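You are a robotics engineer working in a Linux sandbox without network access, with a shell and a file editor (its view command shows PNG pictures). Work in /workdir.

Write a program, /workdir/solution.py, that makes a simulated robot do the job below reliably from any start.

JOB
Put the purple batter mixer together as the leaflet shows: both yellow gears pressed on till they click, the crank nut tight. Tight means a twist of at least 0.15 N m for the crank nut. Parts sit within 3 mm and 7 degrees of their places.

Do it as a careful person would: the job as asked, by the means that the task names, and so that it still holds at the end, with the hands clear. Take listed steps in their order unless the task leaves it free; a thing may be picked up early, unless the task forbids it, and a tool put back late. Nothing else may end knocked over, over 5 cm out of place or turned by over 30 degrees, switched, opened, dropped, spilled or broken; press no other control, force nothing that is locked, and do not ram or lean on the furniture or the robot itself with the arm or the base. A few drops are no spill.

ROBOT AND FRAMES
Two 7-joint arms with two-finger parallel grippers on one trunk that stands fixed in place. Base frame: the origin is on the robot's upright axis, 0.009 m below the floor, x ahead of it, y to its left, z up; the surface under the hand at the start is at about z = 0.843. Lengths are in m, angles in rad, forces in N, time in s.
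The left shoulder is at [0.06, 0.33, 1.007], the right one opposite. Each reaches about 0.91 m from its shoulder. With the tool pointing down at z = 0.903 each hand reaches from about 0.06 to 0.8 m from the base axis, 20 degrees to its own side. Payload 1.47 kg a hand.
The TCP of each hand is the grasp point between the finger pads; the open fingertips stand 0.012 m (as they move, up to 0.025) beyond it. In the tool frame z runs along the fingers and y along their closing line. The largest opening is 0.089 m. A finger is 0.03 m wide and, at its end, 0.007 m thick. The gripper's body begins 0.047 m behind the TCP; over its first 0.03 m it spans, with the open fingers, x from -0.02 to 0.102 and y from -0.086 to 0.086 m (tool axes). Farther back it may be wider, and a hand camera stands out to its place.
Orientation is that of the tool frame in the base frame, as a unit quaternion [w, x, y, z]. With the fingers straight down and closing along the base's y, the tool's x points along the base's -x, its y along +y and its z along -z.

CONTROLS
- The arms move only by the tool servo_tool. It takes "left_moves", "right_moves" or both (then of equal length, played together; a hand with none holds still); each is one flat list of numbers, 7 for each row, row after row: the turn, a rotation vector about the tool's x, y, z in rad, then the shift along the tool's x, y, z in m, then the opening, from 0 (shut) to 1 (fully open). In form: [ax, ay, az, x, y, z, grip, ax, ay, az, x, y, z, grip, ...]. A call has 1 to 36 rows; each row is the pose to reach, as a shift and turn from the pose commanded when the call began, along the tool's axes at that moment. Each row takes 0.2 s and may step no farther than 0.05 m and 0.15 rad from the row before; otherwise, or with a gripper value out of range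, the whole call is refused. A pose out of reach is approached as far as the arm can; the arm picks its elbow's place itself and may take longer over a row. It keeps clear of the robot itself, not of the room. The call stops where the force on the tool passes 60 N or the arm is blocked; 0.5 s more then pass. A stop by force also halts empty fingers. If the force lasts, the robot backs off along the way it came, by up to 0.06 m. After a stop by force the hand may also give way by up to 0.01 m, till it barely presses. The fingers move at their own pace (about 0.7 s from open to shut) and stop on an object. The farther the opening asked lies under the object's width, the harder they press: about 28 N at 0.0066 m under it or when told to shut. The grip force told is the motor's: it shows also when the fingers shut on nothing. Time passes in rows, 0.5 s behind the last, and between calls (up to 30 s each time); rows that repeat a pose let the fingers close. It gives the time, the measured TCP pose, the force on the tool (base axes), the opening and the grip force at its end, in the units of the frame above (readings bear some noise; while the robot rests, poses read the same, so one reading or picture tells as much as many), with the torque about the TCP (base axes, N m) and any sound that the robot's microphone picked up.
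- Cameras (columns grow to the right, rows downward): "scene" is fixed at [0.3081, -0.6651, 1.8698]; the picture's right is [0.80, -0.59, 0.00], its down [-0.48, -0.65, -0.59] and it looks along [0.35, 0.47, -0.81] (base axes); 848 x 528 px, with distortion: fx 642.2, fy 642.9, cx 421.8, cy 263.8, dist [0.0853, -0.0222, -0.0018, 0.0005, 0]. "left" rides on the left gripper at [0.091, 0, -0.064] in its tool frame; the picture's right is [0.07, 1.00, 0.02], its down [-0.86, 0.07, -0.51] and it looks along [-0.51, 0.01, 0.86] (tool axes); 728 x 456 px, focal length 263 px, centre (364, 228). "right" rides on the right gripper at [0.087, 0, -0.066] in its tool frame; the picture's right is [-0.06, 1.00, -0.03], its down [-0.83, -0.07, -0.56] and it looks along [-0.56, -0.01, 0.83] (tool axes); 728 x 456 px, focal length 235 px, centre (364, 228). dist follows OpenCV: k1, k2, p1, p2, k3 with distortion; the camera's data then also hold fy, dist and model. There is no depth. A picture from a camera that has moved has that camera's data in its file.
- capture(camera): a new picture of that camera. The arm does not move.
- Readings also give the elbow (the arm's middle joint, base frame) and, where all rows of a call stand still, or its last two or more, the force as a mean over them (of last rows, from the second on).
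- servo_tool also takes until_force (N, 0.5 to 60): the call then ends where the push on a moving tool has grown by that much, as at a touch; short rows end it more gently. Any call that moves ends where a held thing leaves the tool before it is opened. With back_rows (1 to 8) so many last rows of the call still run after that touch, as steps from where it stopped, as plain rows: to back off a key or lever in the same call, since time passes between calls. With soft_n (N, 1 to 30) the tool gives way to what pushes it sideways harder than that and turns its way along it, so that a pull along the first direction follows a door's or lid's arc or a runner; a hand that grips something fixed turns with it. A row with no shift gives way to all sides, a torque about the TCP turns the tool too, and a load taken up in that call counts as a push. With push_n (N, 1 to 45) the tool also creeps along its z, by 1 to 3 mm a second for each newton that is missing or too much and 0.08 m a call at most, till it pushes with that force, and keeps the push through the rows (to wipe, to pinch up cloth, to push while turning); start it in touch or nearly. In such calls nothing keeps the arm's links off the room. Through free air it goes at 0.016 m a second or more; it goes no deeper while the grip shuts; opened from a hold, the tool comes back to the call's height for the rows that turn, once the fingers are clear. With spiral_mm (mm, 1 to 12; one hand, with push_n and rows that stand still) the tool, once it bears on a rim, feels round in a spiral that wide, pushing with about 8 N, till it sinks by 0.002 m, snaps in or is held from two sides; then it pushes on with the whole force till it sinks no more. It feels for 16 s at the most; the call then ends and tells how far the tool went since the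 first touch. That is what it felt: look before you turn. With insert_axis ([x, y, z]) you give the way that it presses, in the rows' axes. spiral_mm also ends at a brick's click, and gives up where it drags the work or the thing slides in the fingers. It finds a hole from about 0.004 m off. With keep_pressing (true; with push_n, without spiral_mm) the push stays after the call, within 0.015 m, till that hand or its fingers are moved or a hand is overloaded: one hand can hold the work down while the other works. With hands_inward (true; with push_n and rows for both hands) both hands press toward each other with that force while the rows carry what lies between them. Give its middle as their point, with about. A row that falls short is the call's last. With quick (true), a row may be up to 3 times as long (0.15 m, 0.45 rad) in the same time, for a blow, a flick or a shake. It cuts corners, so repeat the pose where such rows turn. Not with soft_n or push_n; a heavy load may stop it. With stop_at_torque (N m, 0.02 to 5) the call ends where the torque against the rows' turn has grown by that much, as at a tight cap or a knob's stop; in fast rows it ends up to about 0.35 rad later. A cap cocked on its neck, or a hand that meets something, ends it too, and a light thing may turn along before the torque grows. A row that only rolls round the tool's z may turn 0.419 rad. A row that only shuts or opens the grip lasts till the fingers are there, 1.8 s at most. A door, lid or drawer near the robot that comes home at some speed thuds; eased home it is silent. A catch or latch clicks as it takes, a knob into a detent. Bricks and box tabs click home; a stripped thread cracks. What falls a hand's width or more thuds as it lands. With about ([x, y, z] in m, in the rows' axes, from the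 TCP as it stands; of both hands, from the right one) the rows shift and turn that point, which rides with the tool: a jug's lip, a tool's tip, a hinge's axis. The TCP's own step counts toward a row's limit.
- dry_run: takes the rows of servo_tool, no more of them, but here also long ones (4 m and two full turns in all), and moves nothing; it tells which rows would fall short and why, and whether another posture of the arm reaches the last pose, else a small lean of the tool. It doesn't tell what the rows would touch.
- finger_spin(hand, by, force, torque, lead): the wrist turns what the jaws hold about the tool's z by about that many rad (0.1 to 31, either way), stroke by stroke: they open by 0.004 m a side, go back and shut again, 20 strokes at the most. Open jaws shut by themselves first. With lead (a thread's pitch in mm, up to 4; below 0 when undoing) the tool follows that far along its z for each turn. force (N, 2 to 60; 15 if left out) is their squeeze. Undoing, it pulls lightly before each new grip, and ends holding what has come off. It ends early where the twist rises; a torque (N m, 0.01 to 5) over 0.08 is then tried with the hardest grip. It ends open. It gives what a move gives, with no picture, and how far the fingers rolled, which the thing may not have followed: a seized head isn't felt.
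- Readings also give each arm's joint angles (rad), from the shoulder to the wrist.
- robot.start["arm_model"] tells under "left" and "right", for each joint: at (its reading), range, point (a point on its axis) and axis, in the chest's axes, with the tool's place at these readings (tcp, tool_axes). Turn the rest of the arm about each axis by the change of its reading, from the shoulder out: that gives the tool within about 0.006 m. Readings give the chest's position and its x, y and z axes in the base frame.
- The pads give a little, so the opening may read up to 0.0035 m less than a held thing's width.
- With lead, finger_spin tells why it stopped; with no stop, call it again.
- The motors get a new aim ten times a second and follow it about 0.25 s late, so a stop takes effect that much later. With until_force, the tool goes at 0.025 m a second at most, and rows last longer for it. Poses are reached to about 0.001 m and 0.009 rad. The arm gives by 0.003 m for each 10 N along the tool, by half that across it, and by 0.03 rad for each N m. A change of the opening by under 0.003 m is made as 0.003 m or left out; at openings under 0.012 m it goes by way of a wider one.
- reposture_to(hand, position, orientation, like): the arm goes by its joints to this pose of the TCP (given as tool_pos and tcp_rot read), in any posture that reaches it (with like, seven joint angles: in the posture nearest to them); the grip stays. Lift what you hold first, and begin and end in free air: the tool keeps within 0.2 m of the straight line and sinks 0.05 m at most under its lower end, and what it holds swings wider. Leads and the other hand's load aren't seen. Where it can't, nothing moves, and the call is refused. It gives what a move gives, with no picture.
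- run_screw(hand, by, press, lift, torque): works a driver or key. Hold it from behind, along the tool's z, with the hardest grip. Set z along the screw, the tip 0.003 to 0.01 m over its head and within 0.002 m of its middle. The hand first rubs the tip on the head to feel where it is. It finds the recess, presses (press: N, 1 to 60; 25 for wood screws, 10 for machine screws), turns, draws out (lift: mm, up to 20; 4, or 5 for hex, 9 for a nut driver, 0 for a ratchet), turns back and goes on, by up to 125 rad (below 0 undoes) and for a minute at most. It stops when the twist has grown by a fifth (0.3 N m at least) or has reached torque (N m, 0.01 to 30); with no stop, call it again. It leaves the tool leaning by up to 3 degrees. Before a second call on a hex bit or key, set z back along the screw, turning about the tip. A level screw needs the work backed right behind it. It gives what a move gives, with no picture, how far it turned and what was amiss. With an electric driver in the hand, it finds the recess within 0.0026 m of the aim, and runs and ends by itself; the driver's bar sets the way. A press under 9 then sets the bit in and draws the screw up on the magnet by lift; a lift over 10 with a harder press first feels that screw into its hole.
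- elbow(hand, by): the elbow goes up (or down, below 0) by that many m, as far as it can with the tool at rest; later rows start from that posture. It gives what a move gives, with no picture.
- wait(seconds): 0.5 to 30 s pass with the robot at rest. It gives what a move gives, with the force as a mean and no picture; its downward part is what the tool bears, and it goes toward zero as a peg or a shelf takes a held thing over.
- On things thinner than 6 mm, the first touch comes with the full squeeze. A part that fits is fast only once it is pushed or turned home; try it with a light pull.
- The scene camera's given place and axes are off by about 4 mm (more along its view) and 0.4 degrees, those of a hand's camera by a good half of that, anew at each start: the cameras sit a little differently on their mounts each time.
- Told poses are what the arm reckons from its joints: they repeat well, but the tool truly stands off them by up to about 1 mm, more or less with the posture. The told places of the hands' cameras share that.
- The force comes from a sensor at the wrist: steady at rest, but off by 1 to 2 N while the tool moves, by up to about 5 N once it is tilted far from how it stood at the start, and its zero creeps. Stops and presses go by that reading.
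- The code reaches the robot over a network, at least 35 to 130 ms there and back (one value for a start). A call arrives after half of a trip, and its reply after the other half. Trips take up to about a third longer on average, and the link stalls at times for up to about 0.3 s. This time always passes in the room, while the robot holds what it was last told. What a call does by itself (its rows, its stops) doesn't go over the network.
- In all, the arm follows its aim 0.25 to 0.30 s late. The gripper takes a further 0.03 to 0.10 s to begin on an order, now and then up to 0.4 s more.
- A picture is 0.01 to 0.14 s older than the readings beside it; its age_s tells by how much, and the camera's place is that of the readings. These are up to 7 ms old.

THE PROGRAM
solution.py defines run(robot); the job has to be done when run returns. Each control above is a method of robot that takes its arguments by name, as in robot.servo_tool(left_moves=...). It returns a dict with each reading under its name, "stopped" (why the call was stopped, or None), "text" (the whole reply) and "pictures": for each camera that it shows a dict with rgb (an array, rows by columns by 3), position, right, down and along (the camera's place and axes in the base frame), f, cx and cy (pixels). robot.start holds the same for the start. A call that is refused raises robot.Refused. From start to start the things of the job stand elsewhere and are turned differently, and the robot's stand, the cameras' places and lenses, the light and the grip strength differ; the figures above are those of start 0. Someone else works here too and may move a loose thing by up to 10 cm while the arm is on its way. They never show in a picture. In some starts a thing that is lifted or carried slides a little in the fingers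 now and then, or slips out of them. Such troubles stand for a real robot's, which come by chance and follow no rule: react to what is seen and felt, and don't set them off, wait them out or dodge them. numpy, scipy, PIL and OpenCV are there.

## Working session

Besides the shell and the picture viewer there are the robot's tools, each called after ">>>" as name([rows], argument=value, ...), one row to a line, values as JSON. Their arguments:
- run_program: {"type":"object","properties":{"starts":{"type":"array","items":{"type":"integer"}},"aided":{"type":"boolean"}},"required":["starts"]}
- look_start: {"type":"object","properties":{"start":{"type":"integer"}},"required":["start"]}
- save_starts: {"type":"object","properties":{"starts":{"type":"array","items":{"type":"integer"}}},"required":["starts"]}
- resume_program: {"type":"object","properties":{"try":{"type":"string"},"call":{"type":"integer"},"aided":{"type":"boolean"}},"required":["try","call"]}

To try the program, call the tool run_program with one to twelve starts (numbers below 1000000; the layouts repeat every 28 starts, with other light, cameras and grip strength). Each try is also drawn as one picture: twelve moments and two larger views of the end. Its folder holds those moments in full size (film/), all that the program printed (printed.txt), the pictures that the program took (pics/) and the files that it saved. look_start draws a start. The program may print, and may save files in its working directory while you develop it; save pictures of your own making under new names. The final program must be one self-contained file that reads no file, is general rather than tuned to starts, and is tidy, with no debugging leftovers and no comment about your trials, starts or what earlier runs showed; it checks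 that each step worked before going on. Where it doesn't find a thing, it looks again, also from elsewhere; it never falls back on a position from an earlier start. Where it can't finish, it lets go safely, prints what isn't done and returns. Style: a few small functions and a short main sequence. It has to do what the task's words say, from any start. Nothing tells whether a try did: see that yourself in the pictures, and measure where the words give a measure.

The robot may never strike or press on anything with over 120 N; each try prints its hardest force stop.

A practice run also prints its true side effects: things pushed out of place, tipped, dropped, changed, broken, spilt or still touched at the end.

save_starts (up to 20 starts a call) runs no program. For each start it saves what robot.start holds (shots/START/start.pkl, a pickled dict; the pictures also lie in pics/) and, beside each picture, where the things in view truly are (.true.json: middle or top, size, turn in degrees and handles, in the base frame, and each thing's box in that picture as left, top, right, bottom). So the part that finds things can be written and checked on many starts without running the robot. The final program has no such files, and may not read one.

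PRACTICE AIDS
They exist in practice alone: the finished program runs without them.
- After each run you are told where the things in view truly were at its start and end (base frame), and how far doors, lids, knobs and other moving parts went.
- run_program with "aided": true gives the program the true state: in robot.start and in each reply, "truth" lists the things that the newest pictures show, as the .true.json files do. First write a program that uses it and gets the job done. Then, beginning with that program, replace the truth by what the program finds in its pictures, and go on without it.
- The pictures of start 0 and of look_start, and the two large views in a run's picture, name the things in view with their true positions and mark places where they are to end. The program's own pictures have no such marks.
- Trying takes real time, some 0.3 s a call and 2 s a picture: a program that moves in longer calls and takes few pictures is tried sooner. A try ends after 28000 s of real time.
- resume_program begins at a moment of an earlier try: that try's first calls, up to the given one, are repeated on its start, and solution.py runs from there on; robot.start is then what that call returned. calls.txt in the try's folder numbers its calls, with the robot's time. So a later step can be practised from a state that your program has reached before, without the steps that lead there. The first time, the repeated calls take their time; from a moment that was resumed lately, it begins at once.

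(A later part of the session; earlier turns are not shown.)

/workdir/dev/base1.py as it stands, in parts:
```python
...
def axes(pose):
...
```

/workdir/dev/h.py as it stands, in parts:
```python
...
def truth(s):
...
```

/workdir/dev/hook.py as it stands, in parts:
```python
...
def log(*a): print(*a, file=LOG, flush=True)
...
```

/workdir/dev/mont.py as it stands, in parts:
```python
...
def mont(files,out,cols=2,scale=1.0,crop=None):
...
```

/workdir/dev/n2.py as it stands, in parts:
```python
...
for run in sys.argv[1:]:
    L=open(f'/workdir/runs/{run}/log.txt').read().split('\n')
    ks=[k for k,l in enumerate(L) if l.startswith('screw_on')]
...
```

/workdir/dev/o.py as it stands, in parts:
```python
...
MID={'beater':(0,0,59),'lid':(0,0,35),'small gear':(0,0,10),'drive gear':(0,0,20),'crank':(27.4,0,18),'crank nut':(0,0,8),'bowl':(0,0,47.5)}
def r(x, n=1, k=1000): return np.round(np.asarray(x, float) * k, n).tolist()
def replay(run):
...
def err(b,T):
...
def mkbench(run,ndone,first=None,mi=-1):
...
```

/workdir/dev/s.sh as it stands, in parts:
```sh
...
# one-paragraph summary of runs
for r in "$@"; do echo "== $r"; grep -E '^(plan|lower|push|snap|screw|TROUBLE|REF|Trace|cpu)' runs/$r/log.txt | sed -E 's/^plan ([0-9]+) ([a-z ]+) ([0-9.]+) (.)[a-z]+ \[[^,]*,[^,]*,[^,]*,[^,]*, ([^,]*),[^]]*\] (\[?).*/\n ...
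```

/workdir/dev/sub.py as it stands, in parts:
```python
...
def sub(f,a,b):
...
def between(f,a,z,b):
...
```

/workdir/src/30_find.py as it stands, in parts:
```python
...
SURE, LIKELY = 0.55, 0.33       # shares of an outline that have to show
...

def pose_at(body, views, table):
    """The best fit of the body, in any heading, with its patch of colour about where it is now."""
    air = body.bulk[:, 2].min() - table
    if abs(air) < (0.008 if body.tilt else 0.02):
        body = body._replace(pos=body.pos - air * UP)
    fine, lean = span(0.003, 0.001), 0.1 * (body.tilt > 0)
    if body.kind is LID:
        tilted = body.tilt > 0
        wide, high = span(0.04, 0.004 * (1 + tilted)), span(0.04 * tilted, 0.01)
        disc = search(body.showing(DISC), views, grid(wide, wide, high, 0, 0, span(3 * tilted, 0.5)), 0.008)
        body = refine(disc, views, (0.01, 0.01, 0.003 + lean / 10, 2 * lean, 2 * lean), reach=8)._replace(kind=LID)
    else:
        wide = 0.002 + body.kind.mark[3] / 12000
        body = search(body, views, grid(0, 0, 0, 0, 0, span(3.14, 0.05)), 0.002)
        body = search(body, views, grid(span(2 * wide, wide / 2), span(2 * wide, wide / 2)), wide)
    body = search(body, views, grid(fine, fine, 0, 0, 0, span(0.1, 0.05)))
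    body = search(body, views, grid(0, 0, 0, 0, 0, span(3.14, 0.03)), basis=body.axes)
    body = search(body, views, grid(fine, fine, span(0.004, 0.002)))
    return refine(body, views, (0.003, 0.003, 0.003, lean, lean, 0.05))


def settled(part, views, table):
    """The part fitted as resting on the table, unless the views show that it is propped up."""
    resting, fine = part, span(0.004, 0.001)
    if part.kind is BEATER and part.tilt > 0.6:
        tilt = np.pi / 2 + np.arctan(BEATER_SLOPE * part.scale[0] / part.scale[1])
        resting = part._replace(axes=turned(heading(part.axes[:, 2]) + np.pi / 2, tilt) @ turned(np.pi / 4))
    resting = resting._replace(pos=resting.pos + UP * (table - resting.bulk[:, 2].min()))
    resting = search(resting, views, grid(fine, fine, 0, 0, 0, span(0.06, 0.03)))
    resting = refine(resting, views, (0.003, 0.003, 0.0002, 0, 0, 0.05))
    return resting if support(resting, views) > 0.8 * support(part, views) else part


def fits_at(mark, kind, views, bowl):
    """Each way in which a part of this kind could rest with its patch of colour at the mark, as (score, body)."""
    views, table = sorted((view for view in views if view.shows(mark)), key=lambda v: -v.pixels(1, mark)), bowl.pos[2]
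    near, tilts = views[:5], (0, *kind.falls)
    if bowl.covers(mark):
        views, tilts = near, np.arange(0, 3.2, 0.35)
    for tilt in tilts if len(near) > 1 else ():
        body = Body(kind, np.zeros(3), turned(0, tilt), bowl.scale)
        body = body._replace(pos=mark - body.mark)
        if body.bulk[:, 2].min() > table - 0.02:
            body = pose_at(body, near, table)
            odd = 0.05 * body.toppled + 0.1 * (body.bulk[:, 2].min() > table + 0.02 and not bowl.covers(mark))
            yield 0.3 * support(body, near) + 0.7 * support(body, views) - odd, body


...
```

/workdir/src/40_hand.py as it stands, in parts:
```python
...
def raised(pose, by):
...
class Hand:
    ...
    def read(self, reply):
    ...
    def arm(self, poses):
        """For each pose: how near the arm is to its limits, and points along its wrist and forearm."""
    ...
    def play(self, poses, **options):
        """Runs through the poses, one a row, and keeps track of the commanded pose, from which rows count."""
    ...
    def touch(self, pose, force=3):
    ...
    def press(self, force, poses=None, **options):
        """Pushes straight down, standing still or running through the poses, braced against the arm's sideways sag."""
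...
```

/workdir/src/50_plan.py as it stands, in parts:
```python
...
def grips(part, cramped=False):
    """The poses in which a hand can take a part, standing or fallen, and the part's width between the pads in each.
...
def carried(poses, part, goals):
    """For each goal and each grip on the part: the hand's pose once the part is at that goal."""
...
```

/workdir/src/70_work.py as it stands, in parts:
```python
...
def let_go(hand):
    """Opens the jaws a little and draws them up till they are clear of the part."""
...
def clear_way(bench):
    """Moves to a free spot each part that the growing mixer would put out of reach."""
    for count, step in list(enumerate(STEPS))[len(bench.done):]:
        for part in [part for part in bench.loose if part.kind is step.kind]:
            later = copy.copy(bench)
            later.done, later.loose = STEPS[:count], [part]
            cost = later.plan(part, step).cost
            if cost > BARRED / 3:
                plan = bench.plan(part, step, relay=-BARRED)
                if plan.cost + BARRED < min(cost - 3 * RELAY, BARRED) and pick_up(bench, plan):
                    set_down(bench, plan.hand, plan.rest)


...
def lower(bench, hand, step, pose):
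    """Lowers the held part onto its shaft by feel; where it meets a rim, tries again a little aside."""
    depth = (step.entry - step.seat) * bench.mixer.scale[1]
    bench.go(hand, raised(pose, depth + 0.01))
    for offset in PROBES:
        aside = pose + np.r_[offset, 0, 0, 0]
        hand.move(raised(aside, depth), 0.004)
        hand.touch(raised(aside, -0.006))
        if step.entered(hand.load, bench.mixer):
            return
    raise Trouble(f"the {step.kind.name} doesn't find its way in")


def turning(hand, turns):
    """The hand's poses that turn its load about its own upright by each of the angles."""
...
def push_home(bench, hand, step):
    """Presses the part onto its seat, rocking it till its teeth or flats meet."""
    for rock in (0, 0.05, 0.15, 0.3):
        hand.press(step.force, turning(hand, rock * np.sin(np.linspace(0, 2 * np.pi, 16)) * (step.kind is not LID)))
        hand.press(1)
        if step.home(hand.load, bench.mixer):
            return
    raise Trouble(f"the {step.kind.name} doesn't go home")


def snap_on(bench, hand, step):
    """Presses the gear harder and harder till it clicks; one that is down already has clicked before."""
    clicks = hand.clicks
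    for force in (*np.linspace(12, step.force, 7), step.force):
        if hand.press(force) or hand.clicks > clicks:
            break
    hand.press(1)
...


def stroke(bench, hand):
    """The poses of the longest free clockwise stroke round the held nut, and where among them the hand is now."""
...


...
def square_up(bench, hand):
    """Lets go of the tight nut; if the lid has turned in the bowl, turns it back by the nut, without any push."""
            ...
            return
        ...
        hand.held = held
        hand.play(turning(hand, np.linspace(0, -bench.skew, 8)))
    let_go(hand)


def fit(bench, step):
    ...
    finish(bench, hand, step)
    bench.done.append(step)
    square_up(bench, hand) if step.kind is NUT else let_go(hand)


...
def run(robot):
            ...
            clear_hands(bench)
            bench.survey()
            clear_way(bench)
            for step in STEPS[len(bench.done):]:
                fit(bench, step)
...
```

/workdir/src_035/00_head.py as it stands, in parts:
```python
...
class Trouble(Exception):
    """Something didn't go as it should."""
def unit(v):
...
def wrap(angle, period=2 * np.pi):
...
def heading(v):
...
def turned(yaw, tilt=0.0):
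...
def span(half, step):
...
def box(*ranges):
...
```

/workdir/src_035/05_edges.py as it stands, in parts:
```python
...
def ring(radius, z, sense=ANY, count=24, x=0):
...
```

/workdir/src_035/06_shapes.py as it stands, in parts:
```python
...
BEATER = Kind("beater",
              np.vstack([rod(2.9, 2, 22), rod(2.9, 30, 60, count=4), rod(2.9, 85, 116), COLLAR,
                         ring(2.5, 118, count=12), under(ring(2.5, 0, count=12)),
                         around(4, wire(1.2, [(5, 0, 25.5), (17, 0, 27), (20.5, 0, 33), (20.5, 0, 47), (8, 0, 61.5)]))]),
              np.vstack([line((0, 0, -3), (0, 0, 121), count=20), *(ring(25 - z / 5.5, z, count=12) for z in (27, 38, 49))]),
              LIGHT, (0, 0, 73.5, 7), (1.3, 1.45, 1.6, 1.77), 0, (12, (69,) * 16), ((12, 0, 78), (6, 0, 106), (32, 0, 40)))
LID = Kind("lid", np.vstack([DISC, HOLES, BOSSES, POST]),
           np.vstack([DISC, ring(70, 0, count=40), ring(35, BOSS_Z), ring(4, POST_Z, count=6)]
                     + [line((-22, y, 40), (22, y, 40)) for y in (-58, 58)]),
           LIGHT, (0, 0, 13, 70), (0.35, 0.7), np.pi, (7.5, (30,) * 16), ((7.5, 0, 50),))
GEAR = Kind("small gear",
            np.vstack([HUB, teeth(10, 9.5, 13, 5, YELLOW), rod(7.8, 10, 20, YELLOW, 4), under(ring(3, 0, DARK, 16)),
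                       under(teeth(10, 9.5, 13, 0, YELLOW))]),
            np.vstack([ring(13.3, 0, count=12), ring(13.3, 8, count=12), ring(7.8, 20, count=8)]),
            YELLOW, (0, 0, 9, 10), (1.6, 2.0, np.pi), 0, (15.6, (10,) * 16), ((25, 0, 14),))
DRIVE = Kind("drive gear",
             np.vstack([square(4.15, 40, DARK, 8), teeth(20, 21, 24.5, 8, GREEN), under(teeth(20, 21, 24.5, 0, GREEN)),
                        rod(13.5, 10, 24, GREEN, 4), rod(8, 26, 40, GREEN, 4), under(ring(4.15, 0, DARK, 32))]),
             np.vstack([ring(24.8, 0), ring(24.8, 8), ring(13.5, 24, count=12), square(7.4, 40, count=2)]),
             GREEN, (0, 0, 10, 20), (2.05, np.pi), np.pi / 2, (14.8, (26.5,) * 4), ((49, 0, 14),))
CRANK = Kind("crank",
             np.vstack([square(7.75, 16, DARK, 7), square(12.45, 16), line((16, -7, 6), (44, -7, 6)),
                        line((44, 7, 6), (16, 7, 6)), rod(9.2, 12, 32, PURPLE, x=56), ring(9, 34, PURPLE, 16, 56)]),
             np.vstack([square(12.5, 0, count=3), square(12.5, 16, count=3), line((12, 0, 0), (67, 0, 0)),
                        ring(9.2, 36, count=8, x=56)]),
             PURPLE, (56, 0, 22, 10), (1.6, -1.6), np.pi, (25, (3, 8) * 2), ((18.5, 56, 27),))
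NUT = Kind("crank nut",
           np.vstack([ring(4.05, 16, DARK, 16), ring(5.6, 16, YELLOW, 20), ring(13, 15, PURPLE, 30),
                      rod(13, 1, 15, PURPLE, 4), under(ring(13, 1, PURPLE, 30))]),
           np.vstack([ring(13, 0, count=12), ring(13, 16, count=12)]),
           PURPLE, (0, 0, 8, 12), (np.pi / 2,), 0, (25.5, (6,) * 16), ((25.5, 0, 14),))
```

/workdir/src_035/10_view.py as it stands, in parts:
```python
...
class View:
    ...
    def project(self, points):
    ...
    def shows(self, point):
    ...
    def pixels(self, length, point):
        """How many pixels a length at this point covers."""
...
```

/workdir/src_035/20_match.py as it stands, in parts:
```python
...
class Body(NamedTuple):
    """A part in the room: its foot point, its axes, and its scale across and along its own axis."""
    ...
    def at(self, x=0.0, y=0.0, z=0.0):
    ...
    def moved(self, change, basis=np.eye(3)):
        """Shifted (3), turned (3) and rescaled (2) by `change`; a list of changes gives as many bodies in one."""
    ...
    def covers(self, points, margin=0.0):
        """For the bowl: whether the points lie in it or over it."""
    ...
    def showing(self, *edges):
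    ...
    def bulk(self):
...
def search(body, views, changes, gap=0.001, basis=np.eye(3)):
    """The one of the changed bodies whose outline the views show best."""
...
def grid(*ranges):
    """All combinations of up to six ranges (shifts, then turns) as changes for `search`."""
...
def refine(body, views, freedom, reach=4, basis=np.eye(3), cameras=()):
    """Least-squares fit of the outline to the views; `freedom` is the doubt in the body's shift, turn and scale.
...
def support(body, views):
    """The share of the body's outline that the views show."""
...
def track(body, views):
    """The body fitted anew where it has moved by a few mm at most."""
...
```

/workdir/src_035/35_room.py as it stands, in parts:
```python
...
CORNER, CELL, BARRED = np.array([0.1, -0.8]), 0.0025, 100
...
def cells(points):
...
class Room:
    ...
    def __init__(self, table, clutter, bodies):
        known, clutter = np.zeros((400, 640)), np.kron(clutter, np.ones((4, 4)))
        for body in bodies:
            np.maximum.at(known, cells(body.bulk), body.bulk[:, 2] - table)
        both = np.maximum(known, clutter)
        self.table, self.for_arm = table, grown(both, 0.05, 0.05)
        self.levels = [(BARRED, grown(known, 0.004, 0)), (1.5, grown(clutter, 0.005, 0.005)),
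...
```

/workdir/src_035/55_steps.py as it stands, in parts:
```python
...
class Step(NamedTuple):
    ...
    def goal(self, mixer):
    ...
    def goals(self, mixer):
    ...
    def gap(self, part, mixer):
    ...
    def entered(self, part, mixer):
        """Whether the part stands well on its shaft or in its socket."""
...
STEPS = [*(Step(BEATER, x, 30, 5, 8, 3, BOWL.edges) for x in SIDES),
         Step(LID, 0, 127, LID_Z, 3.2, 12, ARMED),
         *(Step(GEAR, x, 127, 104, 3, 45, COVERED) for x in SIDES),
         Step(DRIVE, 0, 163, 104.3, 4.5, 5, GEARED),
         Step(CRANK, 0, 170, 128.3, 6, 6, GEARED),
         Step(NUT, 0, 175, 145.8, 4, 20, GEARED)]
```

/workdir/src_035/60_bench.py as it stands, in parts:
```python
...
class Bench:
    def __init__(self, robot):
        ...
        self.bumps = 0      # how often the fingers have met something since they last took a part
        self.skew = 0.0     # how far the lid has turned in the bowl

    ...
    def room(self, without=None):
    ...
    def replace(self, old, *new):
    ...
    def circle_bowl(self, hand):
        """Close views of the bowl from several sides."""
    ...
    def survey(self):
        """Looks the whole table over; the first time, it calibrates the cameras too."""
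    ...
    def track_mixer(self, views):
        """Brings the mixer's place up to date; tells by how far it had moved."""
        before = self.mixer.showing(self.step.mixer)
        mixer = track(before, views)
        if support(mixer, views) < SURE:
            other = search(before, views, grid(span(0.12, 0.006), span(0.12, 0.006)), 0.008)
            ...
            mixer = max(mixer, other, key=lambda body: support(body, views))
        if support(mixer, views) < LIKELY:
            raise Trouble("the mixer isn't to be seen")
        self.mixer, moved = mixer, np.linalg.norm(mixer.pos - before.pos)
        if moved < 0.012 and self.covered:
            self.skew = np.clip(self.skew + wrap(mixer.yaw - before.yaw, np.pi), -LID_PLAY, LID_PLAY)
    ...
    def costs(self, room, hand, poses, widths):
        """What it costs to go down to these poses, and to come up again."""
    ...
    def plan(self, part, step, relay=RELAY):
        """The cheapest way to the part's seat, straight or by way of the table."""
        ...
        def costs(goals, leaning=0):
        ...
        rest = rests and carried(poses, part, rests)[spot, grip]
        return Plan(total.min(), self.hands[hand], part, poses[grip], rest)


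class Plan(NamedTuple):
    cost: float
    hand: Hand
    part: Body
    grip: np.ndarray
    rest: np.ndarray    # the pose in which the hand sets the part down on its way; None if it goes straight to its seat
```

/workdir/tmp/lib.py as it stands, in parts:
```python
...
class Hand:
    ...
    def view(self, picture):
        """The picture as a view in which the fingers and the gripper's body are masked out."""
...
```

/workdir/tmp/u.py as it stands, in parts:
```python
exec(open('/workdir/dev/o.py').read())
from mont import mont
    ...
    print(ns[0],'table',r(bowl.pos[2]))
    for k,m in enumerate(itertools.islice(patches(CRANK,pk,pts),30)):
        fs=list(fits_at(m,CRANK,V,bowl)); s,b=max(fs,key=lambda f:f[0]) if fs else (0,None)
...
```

View /workdir/tmp/v.png

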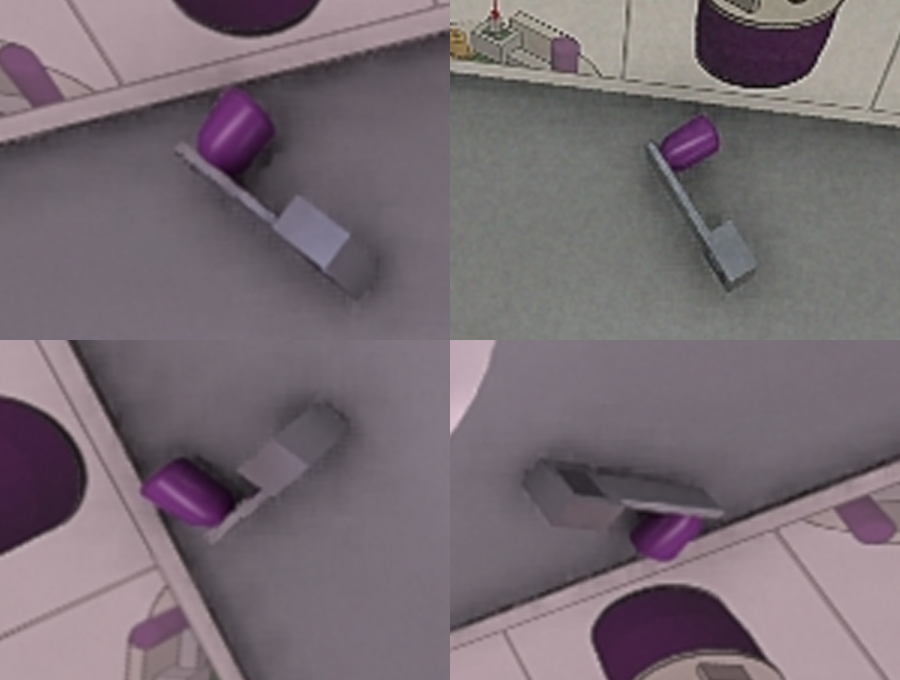

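```bash
cd /workdir && PYTHONPATH=dev python3 - <<'E'
from sub import *
sub('35','''        for body in bodies:
            np.maximum.at(known, cells(body.bulk), body.bulk[:, 2] - table)
''','''        for body in bodies:
            for sway in ring(0.005, 0, count=6)[:, :3] if body.kind is BEATER and body.tilt < 0.3 else [0]:
                np.maximum.at(known, cells(body.bulk + sway), body.bulk[:, 2] - table)
''')
between('60','''        mixer = track(before, views)
''','''        if support(mixer, views) < LIKELY:''','''        places = [track(before, views)]
        if support(places[0], views) < SURE:
            other = search(before, views, grid(span(0.12, 0.006), span(0.12, 0.006)), 0.008)
            places.append(refine(other, views, (0.01, 0.01), reach=12))
        others = [track(search(place, views, grid(0, 0, 0, 0, 0, span(1.57, 0.03)), 0.002), views) for place in places]
        mixer = max(places[0], *others, key=lambda body: support(body, views) + 0.02 * (body is places[0]))
''')
sub('60','if moved < 0.012 and self.covered:','if moved < 0.012 and self.step.kind is not BEATER:')
sub('60','# how far the lid has turned in the bowl','# how far the beaters\' tops, and the lid with them, have turned in the bowl')
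sub('30','''    resting, fine = part, span(0.004, 0.001)
    if part.kind is BEATER and part.tilt > 0.6:
''','''    resting, fine = part, span(0.004, 0.001)
    if part.tilt < 0.2:
        resting = part._replace(axes=turned(part.yaw))
    elif part.kind is BEATER and part.tilt > 0.6:
''')
sub('30','''def pose_at(body, views, table):
    """The best fit of the body, in any heading, with its patch of colour about where it is now."""''','''def pose_at(body, views, table, swing=np.pi):
    """The best fit of the body, turned by up to `swing`, with its patch of colour about where it is now."""''')
sub('30','grid(0, 0, 0, 0, 0, span(3.14, 0.05)), 0.002)','grid(0, 0, 0, 0, 0, span(swing, 0.05)), 0.002)')
sub('30','''    near, tilts = views[:5], (0, *kind.falls)
''','''    near, tilts = views[:5], (0, *kind.falls)
    swing = np.pi / (6 if kind is CRANK else 1)     # any line near it outshines the crank's grey arm
''')
sub('30','''    for tilt in tilts if len(near) > 1 else ():
        body = Body(kind, np.zeros(3), turned(0, tilt), bowl.scale)
''','''    for yaw, tilt in box(np.arange(0, 6.28, 2 * swing), tilts) if len(near) > 1 else ():
        body = Body(kind, np.zeros(3), turned(yaw, tilt), bowl.scale)
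''')
sub('30','body = pose_at(body, near, table)','body = pose_at(body, near, table, swing)')
sub('70','''        hand.touch(raised(aside, -0.006))
''','''        hand.touch(raised(aside, -0.006), 5 if offset.any() else 3)
''')
sub('70','''        hand.press(step.force, turning(hand, rock * np.sin(np.linspace(0, 2 * np.pi, 16)) * (step.kind is not LID)))
''','''        turns = rock * np.sin(np.linspace(0, 2 * np.pi, 16)) * (step.kind is DRIVE or step.kind is CRANK)
        hand.press(step.force, turning(hand, turns))
''')
between('70','def snap_on(','def stroke(','''def check_beaters(bench, hand):
    """Lets go of a beater and sees whether it, and the one before it, stand in their sockets."""
    bench.loose.append(hand.load)
    let_go(hand)
    views = bench.circle_bowl(hand)
    bench.track_mixer(views)
    for count, step in enumerate([*bench.done, bench.step]):
        beater = refine(pose_at(step.goal(bench.mixer), views, bench.table), views, (0.002,) * 3 + (0.05,) * 3, reach=6)
        if support(beater, views) < LIKELY or not step.entered(beater, bench.mixer):
            del bench.done[count:]
            raise Trouble("a beater doesn't stand in its socket")
    bench.loose.pop()


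def snap_on(bench, hand, step):
    """Presses the gear harder and harder till it clicks, unless it has clicked in an earlier grip."""
    clicks = hand.clicks
    for force in (*np.linspace(12, step.force, 7), step.force):
        if hand.press(force) or hand.clicks > clicks:
            break
    hand.press(1)
    if sum(other.clicks for other in bench.hands) <= sum(done.kind is GEAR for done in bench.done):
        raise Trouble("the gear doesn't click")


''')
E
sed -n '/def track_mixer/,/return moved/p' src/60_bench.py; cat dev/sub.py
```

```text
    def track_mixer(self, views):
        """Brings the mixer's place up to date; tells by how far it had moved."""
        before = self.mixer.showing(self.step.mixer)
        places = [track(before, views)]
        if support(places[0], views) < SURE:
            other = search(before, views, grid(span(0.12, 0.006), span(0.12, 0.006)), 0.008)
            places.append(refine(other, views, (0.01, 0.01), reach=12))
        others = [track(search(place, views, grid(0, 0, 0, 0, 0, span(1.57, 0.03)), 0.002), views) for place in places]
        mixer = max(places[0], *others, key=lambda body: support(body, views) + 0.02 * (body is places[0]))
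        if support(mixer, views) < LIKELY:
            raise Trouble("the mixer isn't to be seen")
        self.mixer, moved = mixer, np.linalg.norm(mixer.pos - before.pos)
        if moved < 0.012 and self.step.kind is not BEATER:
            self.skew = np.clip(self.skew + wrap(mixer.yaw - before.yaw, np.pi), -LID_PLAY, LID_PLAY)
        return moved
import glob
def sub(f,a,b):
    f=glob.glob(f'/workdir/src/{f}*')[0] if f[0].isdigit() else '/workdir/'+f
    s=open(f).read(); assert s.count(a)==1,(f,a,s.count(a)); open(f,'w').write(s.replace(a,b))
def between(f,a,z,b):
    f=glob.glob(f'/workdir/src/{f}*')[0] if f[0].isdigit() else '/workdir/'+f
    s=open(f).read(); assert s.count(a)==1,(f,a,s.count(a)); i=s.index(a); j=s.index(z,i+1) if z else len(s); open(f,'w').write(s[:i]+b+s[j:])
```

```bash
cd /workdir && PYTHONPATH=dev python3 - <<'E'
from sub import *
sub('70','''    bench.done.append(step)
    square_up(bench, hand) if step.kind is NUT else let_go(hand)
''','''    if step.kind is BEATER:
        check_beaters(bench, hand)
    bench.done.append(step)
    if step.kind is NUT:
        square_up(bench, hand)
    if hand.held:
        let_go(hand)
''')
sub('70','''        hand.play(turning(hand, np.linspace(0, -bench.skew, 8)))
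    let_go(hand)
''','''        hand.play(turning(hand, np.linspace(0, -bench.skew, 8)))
''')
E
cat > tmp/w.py <<'E'
exec(open('/workdir/dev/o.py').read())
import re
# beater check on circle views of re-surveys, and replay of all mixer trackings
for run in sys.argv[1:]:
    Vn,F,C,B=replay(run); b=mkbench(run,0,mi=0); nd=0; out=[]; prev=b.mixer
    ms=iter([f for f in F if f[0]=='mixer'])
    for l in open(f'/workdir/runs/{run}/log.txt'):
        if re.match('push_home|snap_on|screw_on',l): nd+=1
        if l.startswith('mixer'):
            ns=eval(re.search(r'\[.*?\]',l)[0]); old=next(ms)[1]; V=[Vn(n) for n in ns]
            b.done=STEPS[:nd]; b.mixer=prev; b.track_mixer(V); prev=old
            d=np.degrees(wrap(b.mixer.yaw-old.yaw))
            if abs(d)>1.5 or np.linalg.norm(b.mixer.pos-old.pos)>.001: out.append(f'[#{ns[0]} step{nd} dyaw {d:.0f} {r(b.mixer.pos-old.pos)} {support(old.showing(b.step.mixer),V):.2f}>{support(b.mixer,V):.2f}]')
            if len(ns)>10 and nd<=2:
                V=V[-4:]; b.done=STEPS[:min(nd,1)]; y=b.mixer.yaw; b.track_mixer(V); o=f'<#{ns[0]} done{nd} {np.degrees(b.mixer.yaw-y):.1f} {support(b.mixer,V):.2f}'
                for st in STEPS[:2]:
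                    be=refine(pose_at(st.goal(b.mixer), V, b.table), V, (0.002,) * 3 + (0.05,) * 3, reach=6)
                    o+=f' ({support(be,V):.2f} a{1000*np.linalg.norm((be.pos-st.goal(b.mixer).pos)[:2]):.1f} z{1000*st.gap(be,b.mixer):.0f} t{np.degrees(be.tilt):.0f})'
                out.append(o+'>')
    print(run,*out,flush=True)
E
(python3 tmp/w.py 036_start{102,103,104,105,106,107} 034_start{21,26} > tmp/a.txt 2>&1 & python3 tmp/w.py 036_start{108,109,110,111,112,113} 032_start9 034_start23 > tmp/b.txt 2>&1; wait); cat tmp/a.txt tmp/b.txt
```

```text
036_start102 <#31 done0 -0.0 0.99 (0.21 a6.0 z-2 t4) (0.14 a0.6 z-6 t1)>
036_start103
Traceback (most recent call last):
  File "/workdir/tmp/w.py", line 11, in <module>
    b.done=STEPS[:nd]; b.mixer=prev; b.track_mixer(V); prev=old
                                     ~~~~~~~~~~~~~^^^
  File "<string>", line 194, in track_mixer
Trouble: the mixer isn't to be seen
036_start108
036_start109
036_start110
036_start111
036_start112
036_start113
032_start9 <#34 done1 0.0 0.82 (0.67 a0.2 z0 t0) (0.13 a4.8 z-5 t3)> <#53 done1 0.0 0.82 (0.67 a0.3 z0 t0) (0.14 a5.1 z-4 t4)> <#75 done1 -0.2 0.81 (0.64 a0.6 z0 t0) (0.10 a6.5 z-4 t1)>
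Traceback (most recent call last):
  File "/workdir/tmp/w.py", line 11, in <module>
    b.done=STEPS[:nd]; b.mixer=prev; b.track_mixer(V); prev=old
                                     ~~~~~~~~~~~~~^^^
  File "<string>", line 194, in track_mixer
Trouble: the mixer isn't to be seen
```

```bash
cd /workdir && sed -i 's/pts),30)/pts),8)/' tmp/u.py && time python3 tmp/u.py; cat dev/mc.py | head -40
```

```text
64 table 806.7
   0 [766.0, 380.0, 816.0] 0.37 [764.0, 376.0, 844.0] 90
   1 [836.0, 74.0, 819.0] 0.69 [810.0, 57.0, 819.0] 89
   2 [871.0, 181.0, 858.0] 0.46 [859.0, 161.0, 838.0] 96
   3 [875.0, 47.0, 830.0] 0.30 [893.0, 57.0, 844.0] 95
   5 [857.0, 145.0, 829.0] 0.40 [854.0, 173.0, 822.0] 4
   6 [930.0, -76.0, 910.0] 0.41 [914.0, -60.0, 882.0] 90
80 table 806.8
   0 [767.0, 380.0, 817.0] 0.42 [760.0, 384.0, 844.0] 89
   1 [836.0, 74.0, 819.0] 0.64 [810.0, 58.0, 818.0] 89
   2 [872.0, 181.0, 858.0] 0.46 [855.0, 191.0, 832.0] 96
   3 [875.0, 46.0, 830.0] 0.32 [880.0, 44.0, 862.0] 91
   4 [857.0, 145.0, 829.0] 0.39 [854.0, 172.0, 821.0] 3
   6 [916.0, 54.0, 915.0] 0.31 [904.0, 64.0, 884.0] 90
102 table 806.6
   0 [766.0, 380.0, 816.0] 0.41 [764.0, 369.0, 841.0] 88
   1 [836.0, 74.0, 819.0] 0.60 [810.0, 57.0, 815.0] 88
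   2 [872.0, 181.0, 858.0] 0.45 [857.0, 190.0, 831.0] 95
   3 [857.0, 145.0, 828.0] 0.39 [853.0, 173.0, 814.0] 96
   4 [876.0, 50.0, 830.0] 0.31 [859.0, 68.0, 825.0] 3
   6 [926.0, -78.0, 916.0] 0.32 [952.0, -66.0, 915.0] 97
   7 [916.0, 52.0, 915.0] 0.31 [903.0, 61.0, 887.0] 92
130 table 806.8
   0 [766.0, 381.0, 816.0] 0.35 [763.0, 379.0, 853.0] 92
   1 [836.0, 74.0, 819.0] 0.67 [810.0, 57.0, 819.0] 88
   3 [880.0, 182.0, 858.0] 0.45 [867.0, 162.0, 838.0] 94
   5 [865.0, 147.0, 829.0] 0.41 [862.0, 174.0, 822.0] 4
# how often a part that fell near the mixer can't be taken
exec(open('/workdir/dev/o.py').read())
b=mkbench('030_start9',0); L,b.clutter,b.bare=pickle.load(open('tmp/b9.pkl','rb')); b.clutter[:]=0
rng=np.random.default_rng(1)
for k,tilts in ((1,(1.78,)),(3,(0,2.0,np.pi)),(5,(0,2.05,np.pi)),(6,(0,1.6,-1.6)),(7,(0,1.57))):
    step=STEPS[k]; b.done=STEPS[:k]
    if len(sys.argv)>1 and str(k) not in sys.argv[1]: continue
    for tilt in tilts:
        res=[]
        while len(res)<30:
            a,d=rng.uniform(0,6.28),rng.uniform(0.08,0.17)
            p=Body(step.kind,b.mixer.pos+d*np.array([np.cos(a),np.sin(a),0]),turned(rng.uniform(0,6.28),tilt),b.mixer.scale)
            p=p._replace(pos=p.pos-np.r_[p.bulk[:,:2].mean(0)-p.pos[:2],p.bulk[:,2].min()-b.table])
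            if b.mixer.covers(p.bulk,-0.008).any(): continue
            b.loose=[p]; poses,w=grips(p); room=b.room(p)
            res.append((d,min(b.costs(room,h,poses,w).min() for h in b.hands),b.plan(p,step).cost))
        res=np.array(res); bad=res[:,2]>=BARRED
        print(step.kind.name,'%.1f'%tilt,'no take',(res[:,1]>=BARRED).sum(),'no plan',bad.sum(),'of 30; d',r(np.sort(res[bad,0]),0),flush=True)
real	1m18.139s
user	1m18.247s
sys	0m0.273s
```

```bash
cd /workdir && python3 - <<'E'
s=open('tmp/w.py').read()
s=s.replace("b.done=STEPS[:nd]; b.mixer=prev; b.track_mixer(V); prev=old","b.done=STEPS[:nd]; b.mixer=prev; prev=old\n            try: b.track_mixer(V)\n            except Trouble: out.append(f'[#{ns[0]} step{nd} unseen]'); continue")
open('tmp/w.py','w').write(s)
E
(python3 tmp/w.py 036_start{104,105,106,107} > tmp/a.txt 2>&1 & python3 tmp/w.py 034_start{21,23,26} 033_start{13,17} > tmp/b.txt 2>&1; wait); cat tmp/a.txt tmp/b.txt
```

```text
036_start104 [#40 step1 dyaw -19 [0.0, -0.1, 0.1] 0.57>0.66] <#40 done1 0.1 0.76 (0.57 a0.3 z-0 t2) (0.56 a0.7 z-1 t1)> [#59 step1 dyaw -16 [-0.1, -0.0, 0.0] 0.66>0.86] [#65 step2 unseen]
036_start105
036_start106 [#46 step2 unseen]
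036_start107 <#28 done0 0.0 0.96 (0.24 a6.0 z2 t2) (0.12 a1.4 z1 t2)> <#50 done1 -0.1 0.89 (0.71 a1.4 z-1 t1) (0.13 a2.3 z-7 t2)>
034_start21 [#43 step2 unseen] [#65 step2 unseen] <#68 done2 1.9 0.66 (0.64 a0.8 z0 t0) (0.65 a0.3 z-0 t3)> <#84 done2 2.0 0.64 (0.65 a0.6 z1 t0) (0.63 a0.1 z-0 t2)> <#100 done2 3.5 0.58 (0.63 a2.0 z-2 t0) (0.64 a0.5 z-2 t2)> <#116 done2 1.5 0.63 (0.62 a1.5 z-0 t1) (0.65 a0.5 z-0 t3)> <#132 done2 2.2 0.62 (0.62 a1.1 z-1 t0) (0.65 a0.7 z-1 t2)>
034_start23 <#40 done2 -0.5 0.68 (0.61 a0.3 z-0 t0) (0.56 a0.5 z-1 t0)> [#81 step2 unseen] <#84 done2 -0.8 0.70 (0.59 a0.5 z0 t3) (0.57 a0.9 z-0 t1)> <#100 done2 -1.1 0.69 (0.57 a0.2 z0 t2) (0.55 a1.2 z-1 t1)> <#119 done2 -0.9 0.67 (0.60 a0.2 z0 t3) (0.52 a0.7 z-1 t0)> <#138 done2 -1.1 0.67 (0.60 a0.3 z0 t3) (0.55 a0.8 z-1 t0)>
034_start26 [#62 step2 unseen] <#65 done2 1.0 0.85 (0.72 a0.8 z-0 t3) (0.70 a0.8 z-1 t0)> <#84 done2 1.7 0.83 (0.70 a0.5 z-0 t3) (0.71 a0.9 z-1 t0)> <#103 done2 0.3 0.84 (0.71 a0.2 z-0 t3) (0.68 a0.8 z-1 t0)> <#119 done2 0.3 0.83 (0.73 a0.5 z0 t3) (0.67 a0.8 z-0 t0)> <#138 done2 0.7 0.84 (0.71 a0.8 z-0 t3) (0.71 a0.8 z-1 t0)>
033_start13
033_start17
```

```bash
cd /workdir && (python3 dev/t2.py CRANK 036_start{102..113} 035_start{100,101} > tmp/a.txt 2>&1 &  python3 dev/t2.py CRANK 032_start{3,4,5,7,9,11} 031_start{6,14} 033_start13 028_start2 027_start{8,12} > tmp/b.txt 2>&1; wait); cat tmp/a.txt tmp/b.txt | sed -E 's/crank \[[^]]*\]//; s/_start/_/' | tr '\n' '|'
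```

```text
036_102  tilt 3 [0.1, -0.2, -1.9] 0.84 2s|036_103  tilt 3 [-0.1, 0.0, 0.2] 0.77 2s|036_104  tilt 3 [0.9, -0.4, -2.1] 0.91 2s|036_105  tilt 0 [-0.3, -0.4, -0.3] 0.79 2s|036_106  tilt 3 [-0.8, -0.2, -1.0] 0.85 4s|036_107  tilt 0 [0.7, 1.7, 0.5] 0.82 2s|036_108  tilt 0 [0.4, -0.6, -1.8] 0.88 2s|036_109  tilt 0 [-0.2, -0.4, 0.0] 0.88 3s|036_110  tilt 0 [0.4, -0.1, 0.2] 0.82 2s|036_111  tilt 2 [-0.4, 0.8, -0.7] 0.84 2s|036_112  tilt 2 [0.1, 1.4, 0.2] 0.81 3s|036_113  tilt 0 [-0.7, -0.3, 0.3] 0.86 3s|035_100  tilt 3 [-0.1, 0.8, -1.8] 0.83 3s|035_101  tilt 2 [-1.0, 0.0, 0.1] 0.80 3s|032_3  tilt 0 [0.3, 0.3, -0.2] 0.86 2s|032_4  tilt 0 [0.1, -0.0, 0.6] 0.80 2s|032_5  tilt 2 [0.6, 0.5, -1.6] 0.78 2s|032_7  tilt 0 [nan, nan, nan] 0.89 2s|032_9  tilt 1 [0.3, -1.0, -0.7] 0.87 2s|032_11  tilt 0 [0.8, 0.3, -0.1] 0.80 2s|031_6  tilt 2 [-0.1, -0.4, -1.3] 0.82 2s|031_14  tilt 2 [0.6, 0.2, -0.1] 0.89 3s|033_13  tilt 0 [0.0, -0.8, -1.4] 0.88 2s|028_2  tilt 0 [nan, nan, nan] 0.83 3s|027_8  tilt 2 [0.3, -0.8, -0.1] 0.91 3s|027_12  tilt 4 [0.2, 0.1, -1.7] 0.88 3s|
```

```bash
cd /workdir && PYTHONPATH=dev python3 - <<'E'
from sub import *
sub('30','''    air = body.bulk[:, 2].min() - table
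    if abs(air) < (0.008 if body.tilt else 0.02):''','''    air, tilted = body.bulk[:, 2].min() - table, body.tilt > 0.01
    if abs(air) < (0.008 if tilted else 0.02):''')
sub('30','0.1 * (body.tilt > 0)\n    if body.kind is LID:\n        tilted = body.tilt > 0\n','0.1 * tilted\n    if body.kind is LID:\n')
E
python3 dev/t2.py CRANK 036_start{102,103,104,106,111} 027_start12 | sed -E 's/crank \[[^]]*\]//; s/_start/_/' | tr '\n' '|'; echo; python3 tmp/w.py 036_start104 034_start23 | cut -c1-520
cat > tmp/m.py <<'E'
exec(open('/workdir/dev/o.py').read())
for run in sys.argv[1:]:
    b=mkbench(run,0,5,0); out=[]
    for k in range(3):
        b.done=STEPS[:k]; ps=[p for p in b.loose if p.kind is STEPS[k].kind]
        if not ps: out.append('none'); continue
        pl=min((b.plan(p,STEPS[k]) for p in ps),key=lambda p:p.cost); b.replace(pl.part); out.append('%.1f'%pl.cost+'>'*(pl.rest is not None))
    print(run[-3:],*out,end=' | ',flush=True)
E
(python3 tmp/m.py 036_start{102,103,104,106,108,109,111} > tmp/a.txt 2>&1 & python3 tmp/m.py 035_start{100,101} 032_start{3,4,5,7} 033_start13 031_start{6,14} 028_start2 027_start{8,12} > tmp/b.txt 2>&1; wait); cat tmp/a.txt tmp/b.txt
```

```text
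036_102  tilt 0 [0.2, -0.1, -1.1] 0.81 3s|036_103  tilt 0 [-0.1, -0.1, 1.2] 0.75 2s|036_104  tilt 0 [0.9, -0.5, -1.7] 0.85 2s|036_106  tilt 0 [-0.9, -0.3, -0.4] 0.83 5s|036_111  tilt 0 [-0.3, 0.8, 0.2] 0.81 2s|027_12  tilt 0 [-0.1, 0.4, 0.4] 0.84 2s|
036_start104 [#40 step1 dyaw -19 [0.0, -0.1, 0.1] 0.57>0.66] <#40 done1 0.1 0.76 (0.56 a0.5 z-0 t2) (0.56 a0.7 z-1 t1)> [#59 step1 dyaw -16 [-0.1, -0.0, 0.0] 0.66>0.86] [#65 step2 unseen]
034_start23 <#40 done2 -0.5 0.68 (0.61 a0.2 z-0 t0) (0.54 a0.5 z-1 t0)> [#81 step2 unseen] <#84 done2 -0.8 0.70 (0.60 a0.5 z0 t3) (0.57 a0.9 z-0 t1)> <#100 done2 -1.1 0.69 (0.57 a0.2 z0 t2) (0.55 a1.2 z-1 t1)> <#119 done2 -0.9 0.67 (0.61 a0.2 z0 t3) (0.53 a0.6 z-1 t0)> <#138 done2 -1.1 0.67 (0.60 a0.2 z0 t3) (0.55 a0.8 z-1 t0)>
102 8.6> 15.8> 4.7> | 103 6.8> 18.3> 0.4 | 104 3.8 261.2> 0.5 | 106 5.5> 15.0> 0.6 | 108 9.1> 15.7> 1.1 | 109 5.3 7.4> 0.3 | 111 6.9> 14.0> 0.3 | 100 7.1> 6.2> 0.4 | 101 5.3> 6.6> 0.4 | rt3 7.8> 9.6> 0.4 | rt4 6.2> 12.4> 1.8 | rt5 7.9> 11.3> 0.4 | rt7 6.7 9.9> 0.9 | t13 7.8> 14.5> 0.5 | rt6 9.4> 116.1> 0.4 | t14 6.3> 8.5 0.5 | rt2 8.1> 9.0> 2.0 | rt8 8.8> 106.6> 0.5 | t12 10.1> 21.3> 9.3 | 
```

```bash
cd /workdir && PYTHONPATH=dev python3 - <<'E'
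from sub import *
sub('60','''        return Plan(total.min(), self.hands[hand], part, poses[grip], rest)
''','''        return Plan(total.min(), self.hands[hand], part, poses[grip], rest)

    def later_cost(self, part, count, mixer):
        """What it will cost to fit a part after so many steps."""
        later = copy.copy(self)
        later.mixer, later.done, later.loose = mixer, STEPS[:count], [part]
        return later.plan(part, STEPS[count]).cost

    def order_sockets(self):
        """Takes that socket for the first whose beater is less in the way of the second."""
        beaters = [part for part in self.loose if part.kind is BEATER and not self.done]
        self.mixer = min(self.mixer, self.mixer.moved((0, 0, 0, 0, 0, np.pi)),
                         key=lambda mixer: sum(self.later_cost(beater, 1, mixer) for beater in beaters))
''')
sub('70','''            later = copy.copy(bench)
            later.done, later.loose = STEPS[:count], [part]
            cost = later.plan(part, step).cost
''','''            cost = bench.later_cost(part, count, bench.mixer)
''')
sub('70','''            bench.survey()
''','''            bench.survey()
            bench.order_sockets()
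''')
E
sed -i 's/out=\[\]$/out=[]; b.order_sockets()/' tmp/m.py
(python3 tmp/m.py 036_start{102,103,104,106,108,109,111,112,113} > tmp/a.txt 2>&1 & python3 tmp/m.py 035_start{100,101} 032_start{3,4,5,7} 033_start13 031_start{6,14} 028_start2 027_start{8,12} > tmp/b.txt 2>&1; wait); cat tmp/a.txt tmp/b.txt
```

```text
102 12.3> 16.1 4.7> | 103 6.3> 18.1> 0.4 | 104 3.8 261.4> 0.4 | 106 5.6> 15.0> 0.5 | 108 10.7> 15.7> 1.1 | 109 5.3 7.1> 0.3 | 111 12.5> 11.3> 0.4 | 112 0.5 0.6 4.9> | 113 0.4 1.4 0.4 | 100 5.7> 6.8> 0.4 | 101 5.4> 6.8> 0.3 | rt3 7.8> 9.7> 0.2 | rt4 8.1> 12.0> 1.8 | rt5 8.1> 10.9> 0.4 | rt7 6.7> 8.1> 0.9 | t13 7.6> 13.3> 0.6 | rt6 9.0> 17.9> 0.4 | t14 7.1> 7.4> 0.5 | rt2 8.0> 7.7> 2.0 | rt8 8.8> 10.2> 0.4 | t12 10.0> 21.3> 9.3 | 
```

```bash
cd /workdir && cat > tmp/m2.py <<'E'
exec(open('/workdir/dev/o.py').read())
b=mkbench('036_start104',0,5,0); p=[p for p in b.loose if p.kind is BEATER][0]; b.loose=[p]; b.done=STEPS[:1]
for flip in (0,np.pi):
    b.mixer=b.mixer.moved((0,0,0,0,0,flip)); room=b.room(p); poses,w=grips(p); ends=carried(poses,p,STEPS[1].goals(b.mixer))
    for h in b.hands:
        c=b.costs(room,h,ends,w); a=h.arm(ends.reshape(-1,6))[0].reshape(c.shape)
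        for ww in np.unique(w)[:2]:
            cc=np.where(w==ww,c,1e9); i,j=np.unravel_index(cc.argmin(),c.shape)
            ok=(a<BARRED)&(w==ww)&(abs(ends[...,4])<.8)
            print(round(flip),h.side,r(ww),'%.1f arm %.1f'%(c[i,j],a[i,j]),r(ends[i,j],2,1),'headings',sorted(set(np.round(ends[ok][:,3],1).tolist()))[::2])
E
python3 tmp/m2.py
```

```text
0 left 5.8 0.4 arm 0.0 [0.38, -0.04, 0.77, -0.64, -0.59, -0.0] headings [-3.0, -2.5, -2.0, -1.4, -0.9, -0.4, 0.1, 0.7, 1.2, 1.7, 3.0]
0 left 11.5 1.9 arm 0.0 [0.37, -0.02, 0.74, 0.67, -0.59, -0.0] headings [-3.0, -2.5, -2.0, -1.4, -0.9, -0.4, 0.1, 0.7, 1.2, 1.7, 3.0]
0 right 5.8 0.4 arm 0.0 [0.38, -0.04, 0.77, -0.64, -0.59, -0.0] headings [-3.0, -2.0, -1.4, -0.9, -0.4, 0.1, 0.7, 1.2, 1.7, 2.2, 2.8]
0 right 11.5 1.9 arm 0.0 [0.37, -0.02, 0.74, 0.67, -0.59, -0.0] headings [-3.0, -2.0, -1.4, -0.9, -0.4, 0.1, 0.7, 1.2, 1.7, 2.2, 2.8]
3 left 5.8 0.6 arm 0.0 [0.42, -0.04, 0.77, 1.45, -0.59, -0.0] headings [-3.0, -2.5, -2.0, -1.4, -0.9, -0.4, 0.1, 0.7, 1.2, 1.7, 2.8]
3 left 11.5 1.8 arm 0.1 [0.42, -0.05, 0.74, 1.45, -0.59, -0.0] headings [-3.0, -2.5, -2.0, -1.4, -0.9, -0.4, 0.1, 0.7, 1.2, 1.7, 2.8]
3 right 5.8 0.4 arm 0.0 [0.4, -0.05, 0.77, 2.5, -0.59, 0.0] headings [-3.0, -2.0, -1.4, -0.9, -0.4, 0.1, 0.7, 1.2, 1.7, 2.2, 2.8]
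3 right 11.5 1.7 arm 0.0 [0.42, -0.05, 0.74, 1.45, -0.59, -0.0] headings [-3.0, -2.0, -1.4, -0.9, -0.4, 0.1, 0.7, 1.2, 1.7, 2.2, 2.8]
```

```bash
cd /workdir && cat > tmp/m2.py <<'E'
exec(open('/workdir/dev/o.py').read())
b=mkbench('036_start104',0,5,0); b.done=STEPS[:1]
for p in b.loose: print(p.kind.name,r(p.at(*MID[p.kind.name]),0),'%.0f %.0f'%(np.degrees(p.yaw),np.degrees(p.tilt)),end=' | ')
for p in [p for p in b.loose if p.kind is BEATER]:
    room=b.room(p); poses,w=grips(p); print('\nplan',[round(b.plan(p,STEPS[1]).cost,1) for _ in range(3)])
    for h in b.hands: print(h.side,np.minimum(b.costs(room,h,poses,w),999).round().astype(int).reshape(6,9).min(1))
E
python3 tmp/m2.py; grep -E "^stock" runs/036_start104/log.txt | sed -n 9,16p | cut -c7-80; grep "^plan 164" runs/036_start104/log.txt
```

```text
lid [595.0, -288.0, 689.0] -86 0 | beater [579.0, 253.0, 669.0] -80 100 | beater [440.0, 124.0, 660.0] 112 105 | small gear [691.0, 148.0, 662.0] -48 0 | small gear [688.0, -172.0, 663.0] -23 0 | drive gear [682.0, -44.0, 672.0] -43 0 | crank [439.0, 117.0, 669.0] -65 0 | crank nut [729.0, 229.0, 661.0] -51 0 | 
plan [np.float64(5.0), np.float64(4.9), np.float64(5.0)]
left [  1 999   0 939   6 999]
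right [2 3 2 2 4 8]

plan [np.float64(261.2), np.float64(261.3), np.float64(261.2)]
left [381 411 323 326 250 253]
right [357 385 323 325 250 251]
lid at [595.0, -288.0, 689.0] yaw -86 tilt 0 0.53
beater at [726.0, 100.0, 665.0] yaw -72 tilt 101 0.56
beater at [579.0, 253.0, 669.0] yaw -80 tilt 100 0.51
small gear at [688.0, -172.0, 663.0] yaw 127 tilt 0 0.67
small gear at [691.0, 148.0, 662.0] yaw 24 tilt 0 0.65
drive gear at [682.0, -44.0, 672.0] yaw -133 tilt 0 0.49
crank at [439.0, 116.0, 670.0] yaw -65 tilt 0 0.84
crank nut at [729.0, 229.0, 661.0] yaw 69 tilt 0 0.76
plan 164 beater 10.2 left [0.74, 0.11, 0.68, -2.59, -0.6, 0.0] [0.43, 0.3, 0.69, 1.81, -0.6, 0.0]
```

```bash
cd /workdir && cat > tmp/m3.py <<'E'
exec(open('/workdir/dev/o.py').read())
_f=fits_at
def fits_at(m,k,V,b):
    fs=list(_f(m,k,V,b))
    if k is BEATER and fs and (max(f[0] for f in fs)>.3 or np.linalg.norm(m[:2]-(.725,.1))<.04): print(r(m,0),[f'{s:.2f}/{np.degrees(x.tilt):.0f}/{np.degrees(heading(x.axes[:,2])):.0f}' for s,x in fs])
    return fs
b=mkbench('036_start104',0,5,0)
E
python3 tmp/m3.py
```

```text
[563.0, 251.0, 665.0] ['0.44/74/-168', '0.45/88/-170', '0.54/100/-174', '0.53/101/-174']
[440.0, 114.0, 660.0] ['0.30/85/-82', '0.32/95/-82', '0.35/105/-82']
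[535.0, 249.0, 659.0] ['0.24/81/-177', '0.26/90/-175', '0.32/108/-175']
[593.0, 254.0, 671.0] ['0.34/73/7', '0.33/81/1', '0.32/89/12', '0.31/90/5']
[700.0, 97.0, 682.0] ['0.23/72/-82', '0.20/80/-86', '0.25/85/-164', '0.17/102/-85']
[563.0, 251.0, 665.0] ['0.44/74/-168', '0.45/88/-170', '0.54/100/-174', '0.53/101/-174']
[440.0, 114.0, 660.0] ['0.30/86/-82', '0.32/94/-82', '0.35/105/-82']
[535.0, 249.0, 659.0] ['0.24/81/-177', '0.26/90/-175', '0.32/108/-175']
[593.0, 254.0, 671.0] ['0.34/73/7', '0.33/81/1', '0.32/89/12', '0.31/90/5']
```

```bash
cd /workdir && PYTHONPATH=dev python3 - <<'E'
from sub import *
between('30','''        if body.bulk[:, 2].min() > table - 0.02:
''','''def find_parts''','''        air, sight = body.bulk[:, 2].min() - table, sum(unit(mark - view.data["position"]) for view in near)
        for drop in [0] * int(air > -0.02) + [air] * int(0.008 < air < 0.03):
            fit = pose_at(body._replace(pos=body.pos - drop * sight / sight[2]), near, table, swing)
            odd = 0.05 * fit.toppled + 0.1 * (fit.bulk[:, 2].min() > table + 0.02 and not bowl.covers(mark))
            yield 0.3 * support(fit, near) + 0.7 * support(fit, views) - odd, fit


''')
E
cat > dev/t9.py <<'E'
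# whole stock on the first sweep of logged runs; prints only what is amiss
exec(open('/workdir/dev/o.py').read())
for run in sys.argv[1:]:
    t0=time.time(); b=mkbench(run,0,5,0); T=sum(truth(int(run.split('start')[1])%28).values(),[]); out=[]
    for p in b.loose:
        e,t=err(p,T)
        if np.linalg.norm(e[:2])>.005 or abs(e[2])>.006: out.append(f'{p.kind.name}{r(e,0)}')
    print(run.replace('_start','_'),len(b.loose),*out,'%.0fs'%(time.time()-t0),end=' | ',flush=True)
E
(python3 dev/t9.py 036_start{102..113} 035_start{100,101} > tmp/a.txt 2>&1 &  python3 dev/t9.py 032_start{3,4,5,7,9,11} 031_start{6,14} 033_start13 028_start2 027_start{8,12} > tmp/b.txt 2>&1; wait); cat tmp/a.txt tmp/b.txt
```

```text
036_102 8 13s | 036_103 8 beater[-9.0, -11.0, 4.0] 31s | 036_104 8 beater[-137.0, -128.0, -7.0] 49s | 036_105 8 23s | 036_106 8 beater[-5.0, 2.0, -1.0] 18s | 036_107 8 10s | 036_108 8 13s | 036_109 8 14s | 036_110 8 12s | 036_111 8 13s | 036_112 8 15s | 036_113 8 15s | 035_100 8 13s | 035_101 8 43s | 032_3 8 31s | 032_4 8 31s | 032_5 8 9s | 032_7 8 10s | 032_9 8 11s | 032_11 8 10s | 031_6 8 28s | 031_14 8 10s | 033_13 8 13s | 028_2 8 12s | 027_8 8 14s | 027_12 8 35s | 
```

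```bash
cd /workdir && cat >> tmp/m3.py <<'E'
from mont import mont
Vn,F,C,B=replay('036_start104'); V=[Vn(n) for n in range(5,17)]; t=[f[1] for f in F if f[0]=='part' and f[2][0]==31][0]; p=t.mark; print('true',r(p,0),np.degrees(heading(t.axes[:,2])))
V=sorted((v for v in V if v.shows(p)),key=lambda v:-v.pixels(1,p))[:6]; print([round(support(track(t,V),[v]),2) for v in V]); ims=[]
for v in V:
    c=v.project(p[None])[0]; k=2.5
    ims.append(cv2.warpAffine(v.data['rgb'][:,:,::-1],np.array([[k,0,150-k*c[0]],[0,k,150-k*c[1]]]),(300,300),flags=cv2.INTER_CUBIC))
mont(ims,'tmp/v.png',3)
E
python3 tmp/m3.py | grep -v "^\[[45]"
```

```text
[700.0, 97.0, 682.0] ['0.23/72/-82', '0.20/80/-86', '0.25/85/-164', '0.22/94/-173', '0.17/102/-85', '0.23/97/-174']
true [736.0, 108.0, 664.0] 32.70796597940471
[np.float64(0.54), np.float64(0.56), np.float64(0.6), np.float64(0.45), np.float64(0.74), np.float64(0.72)]
```

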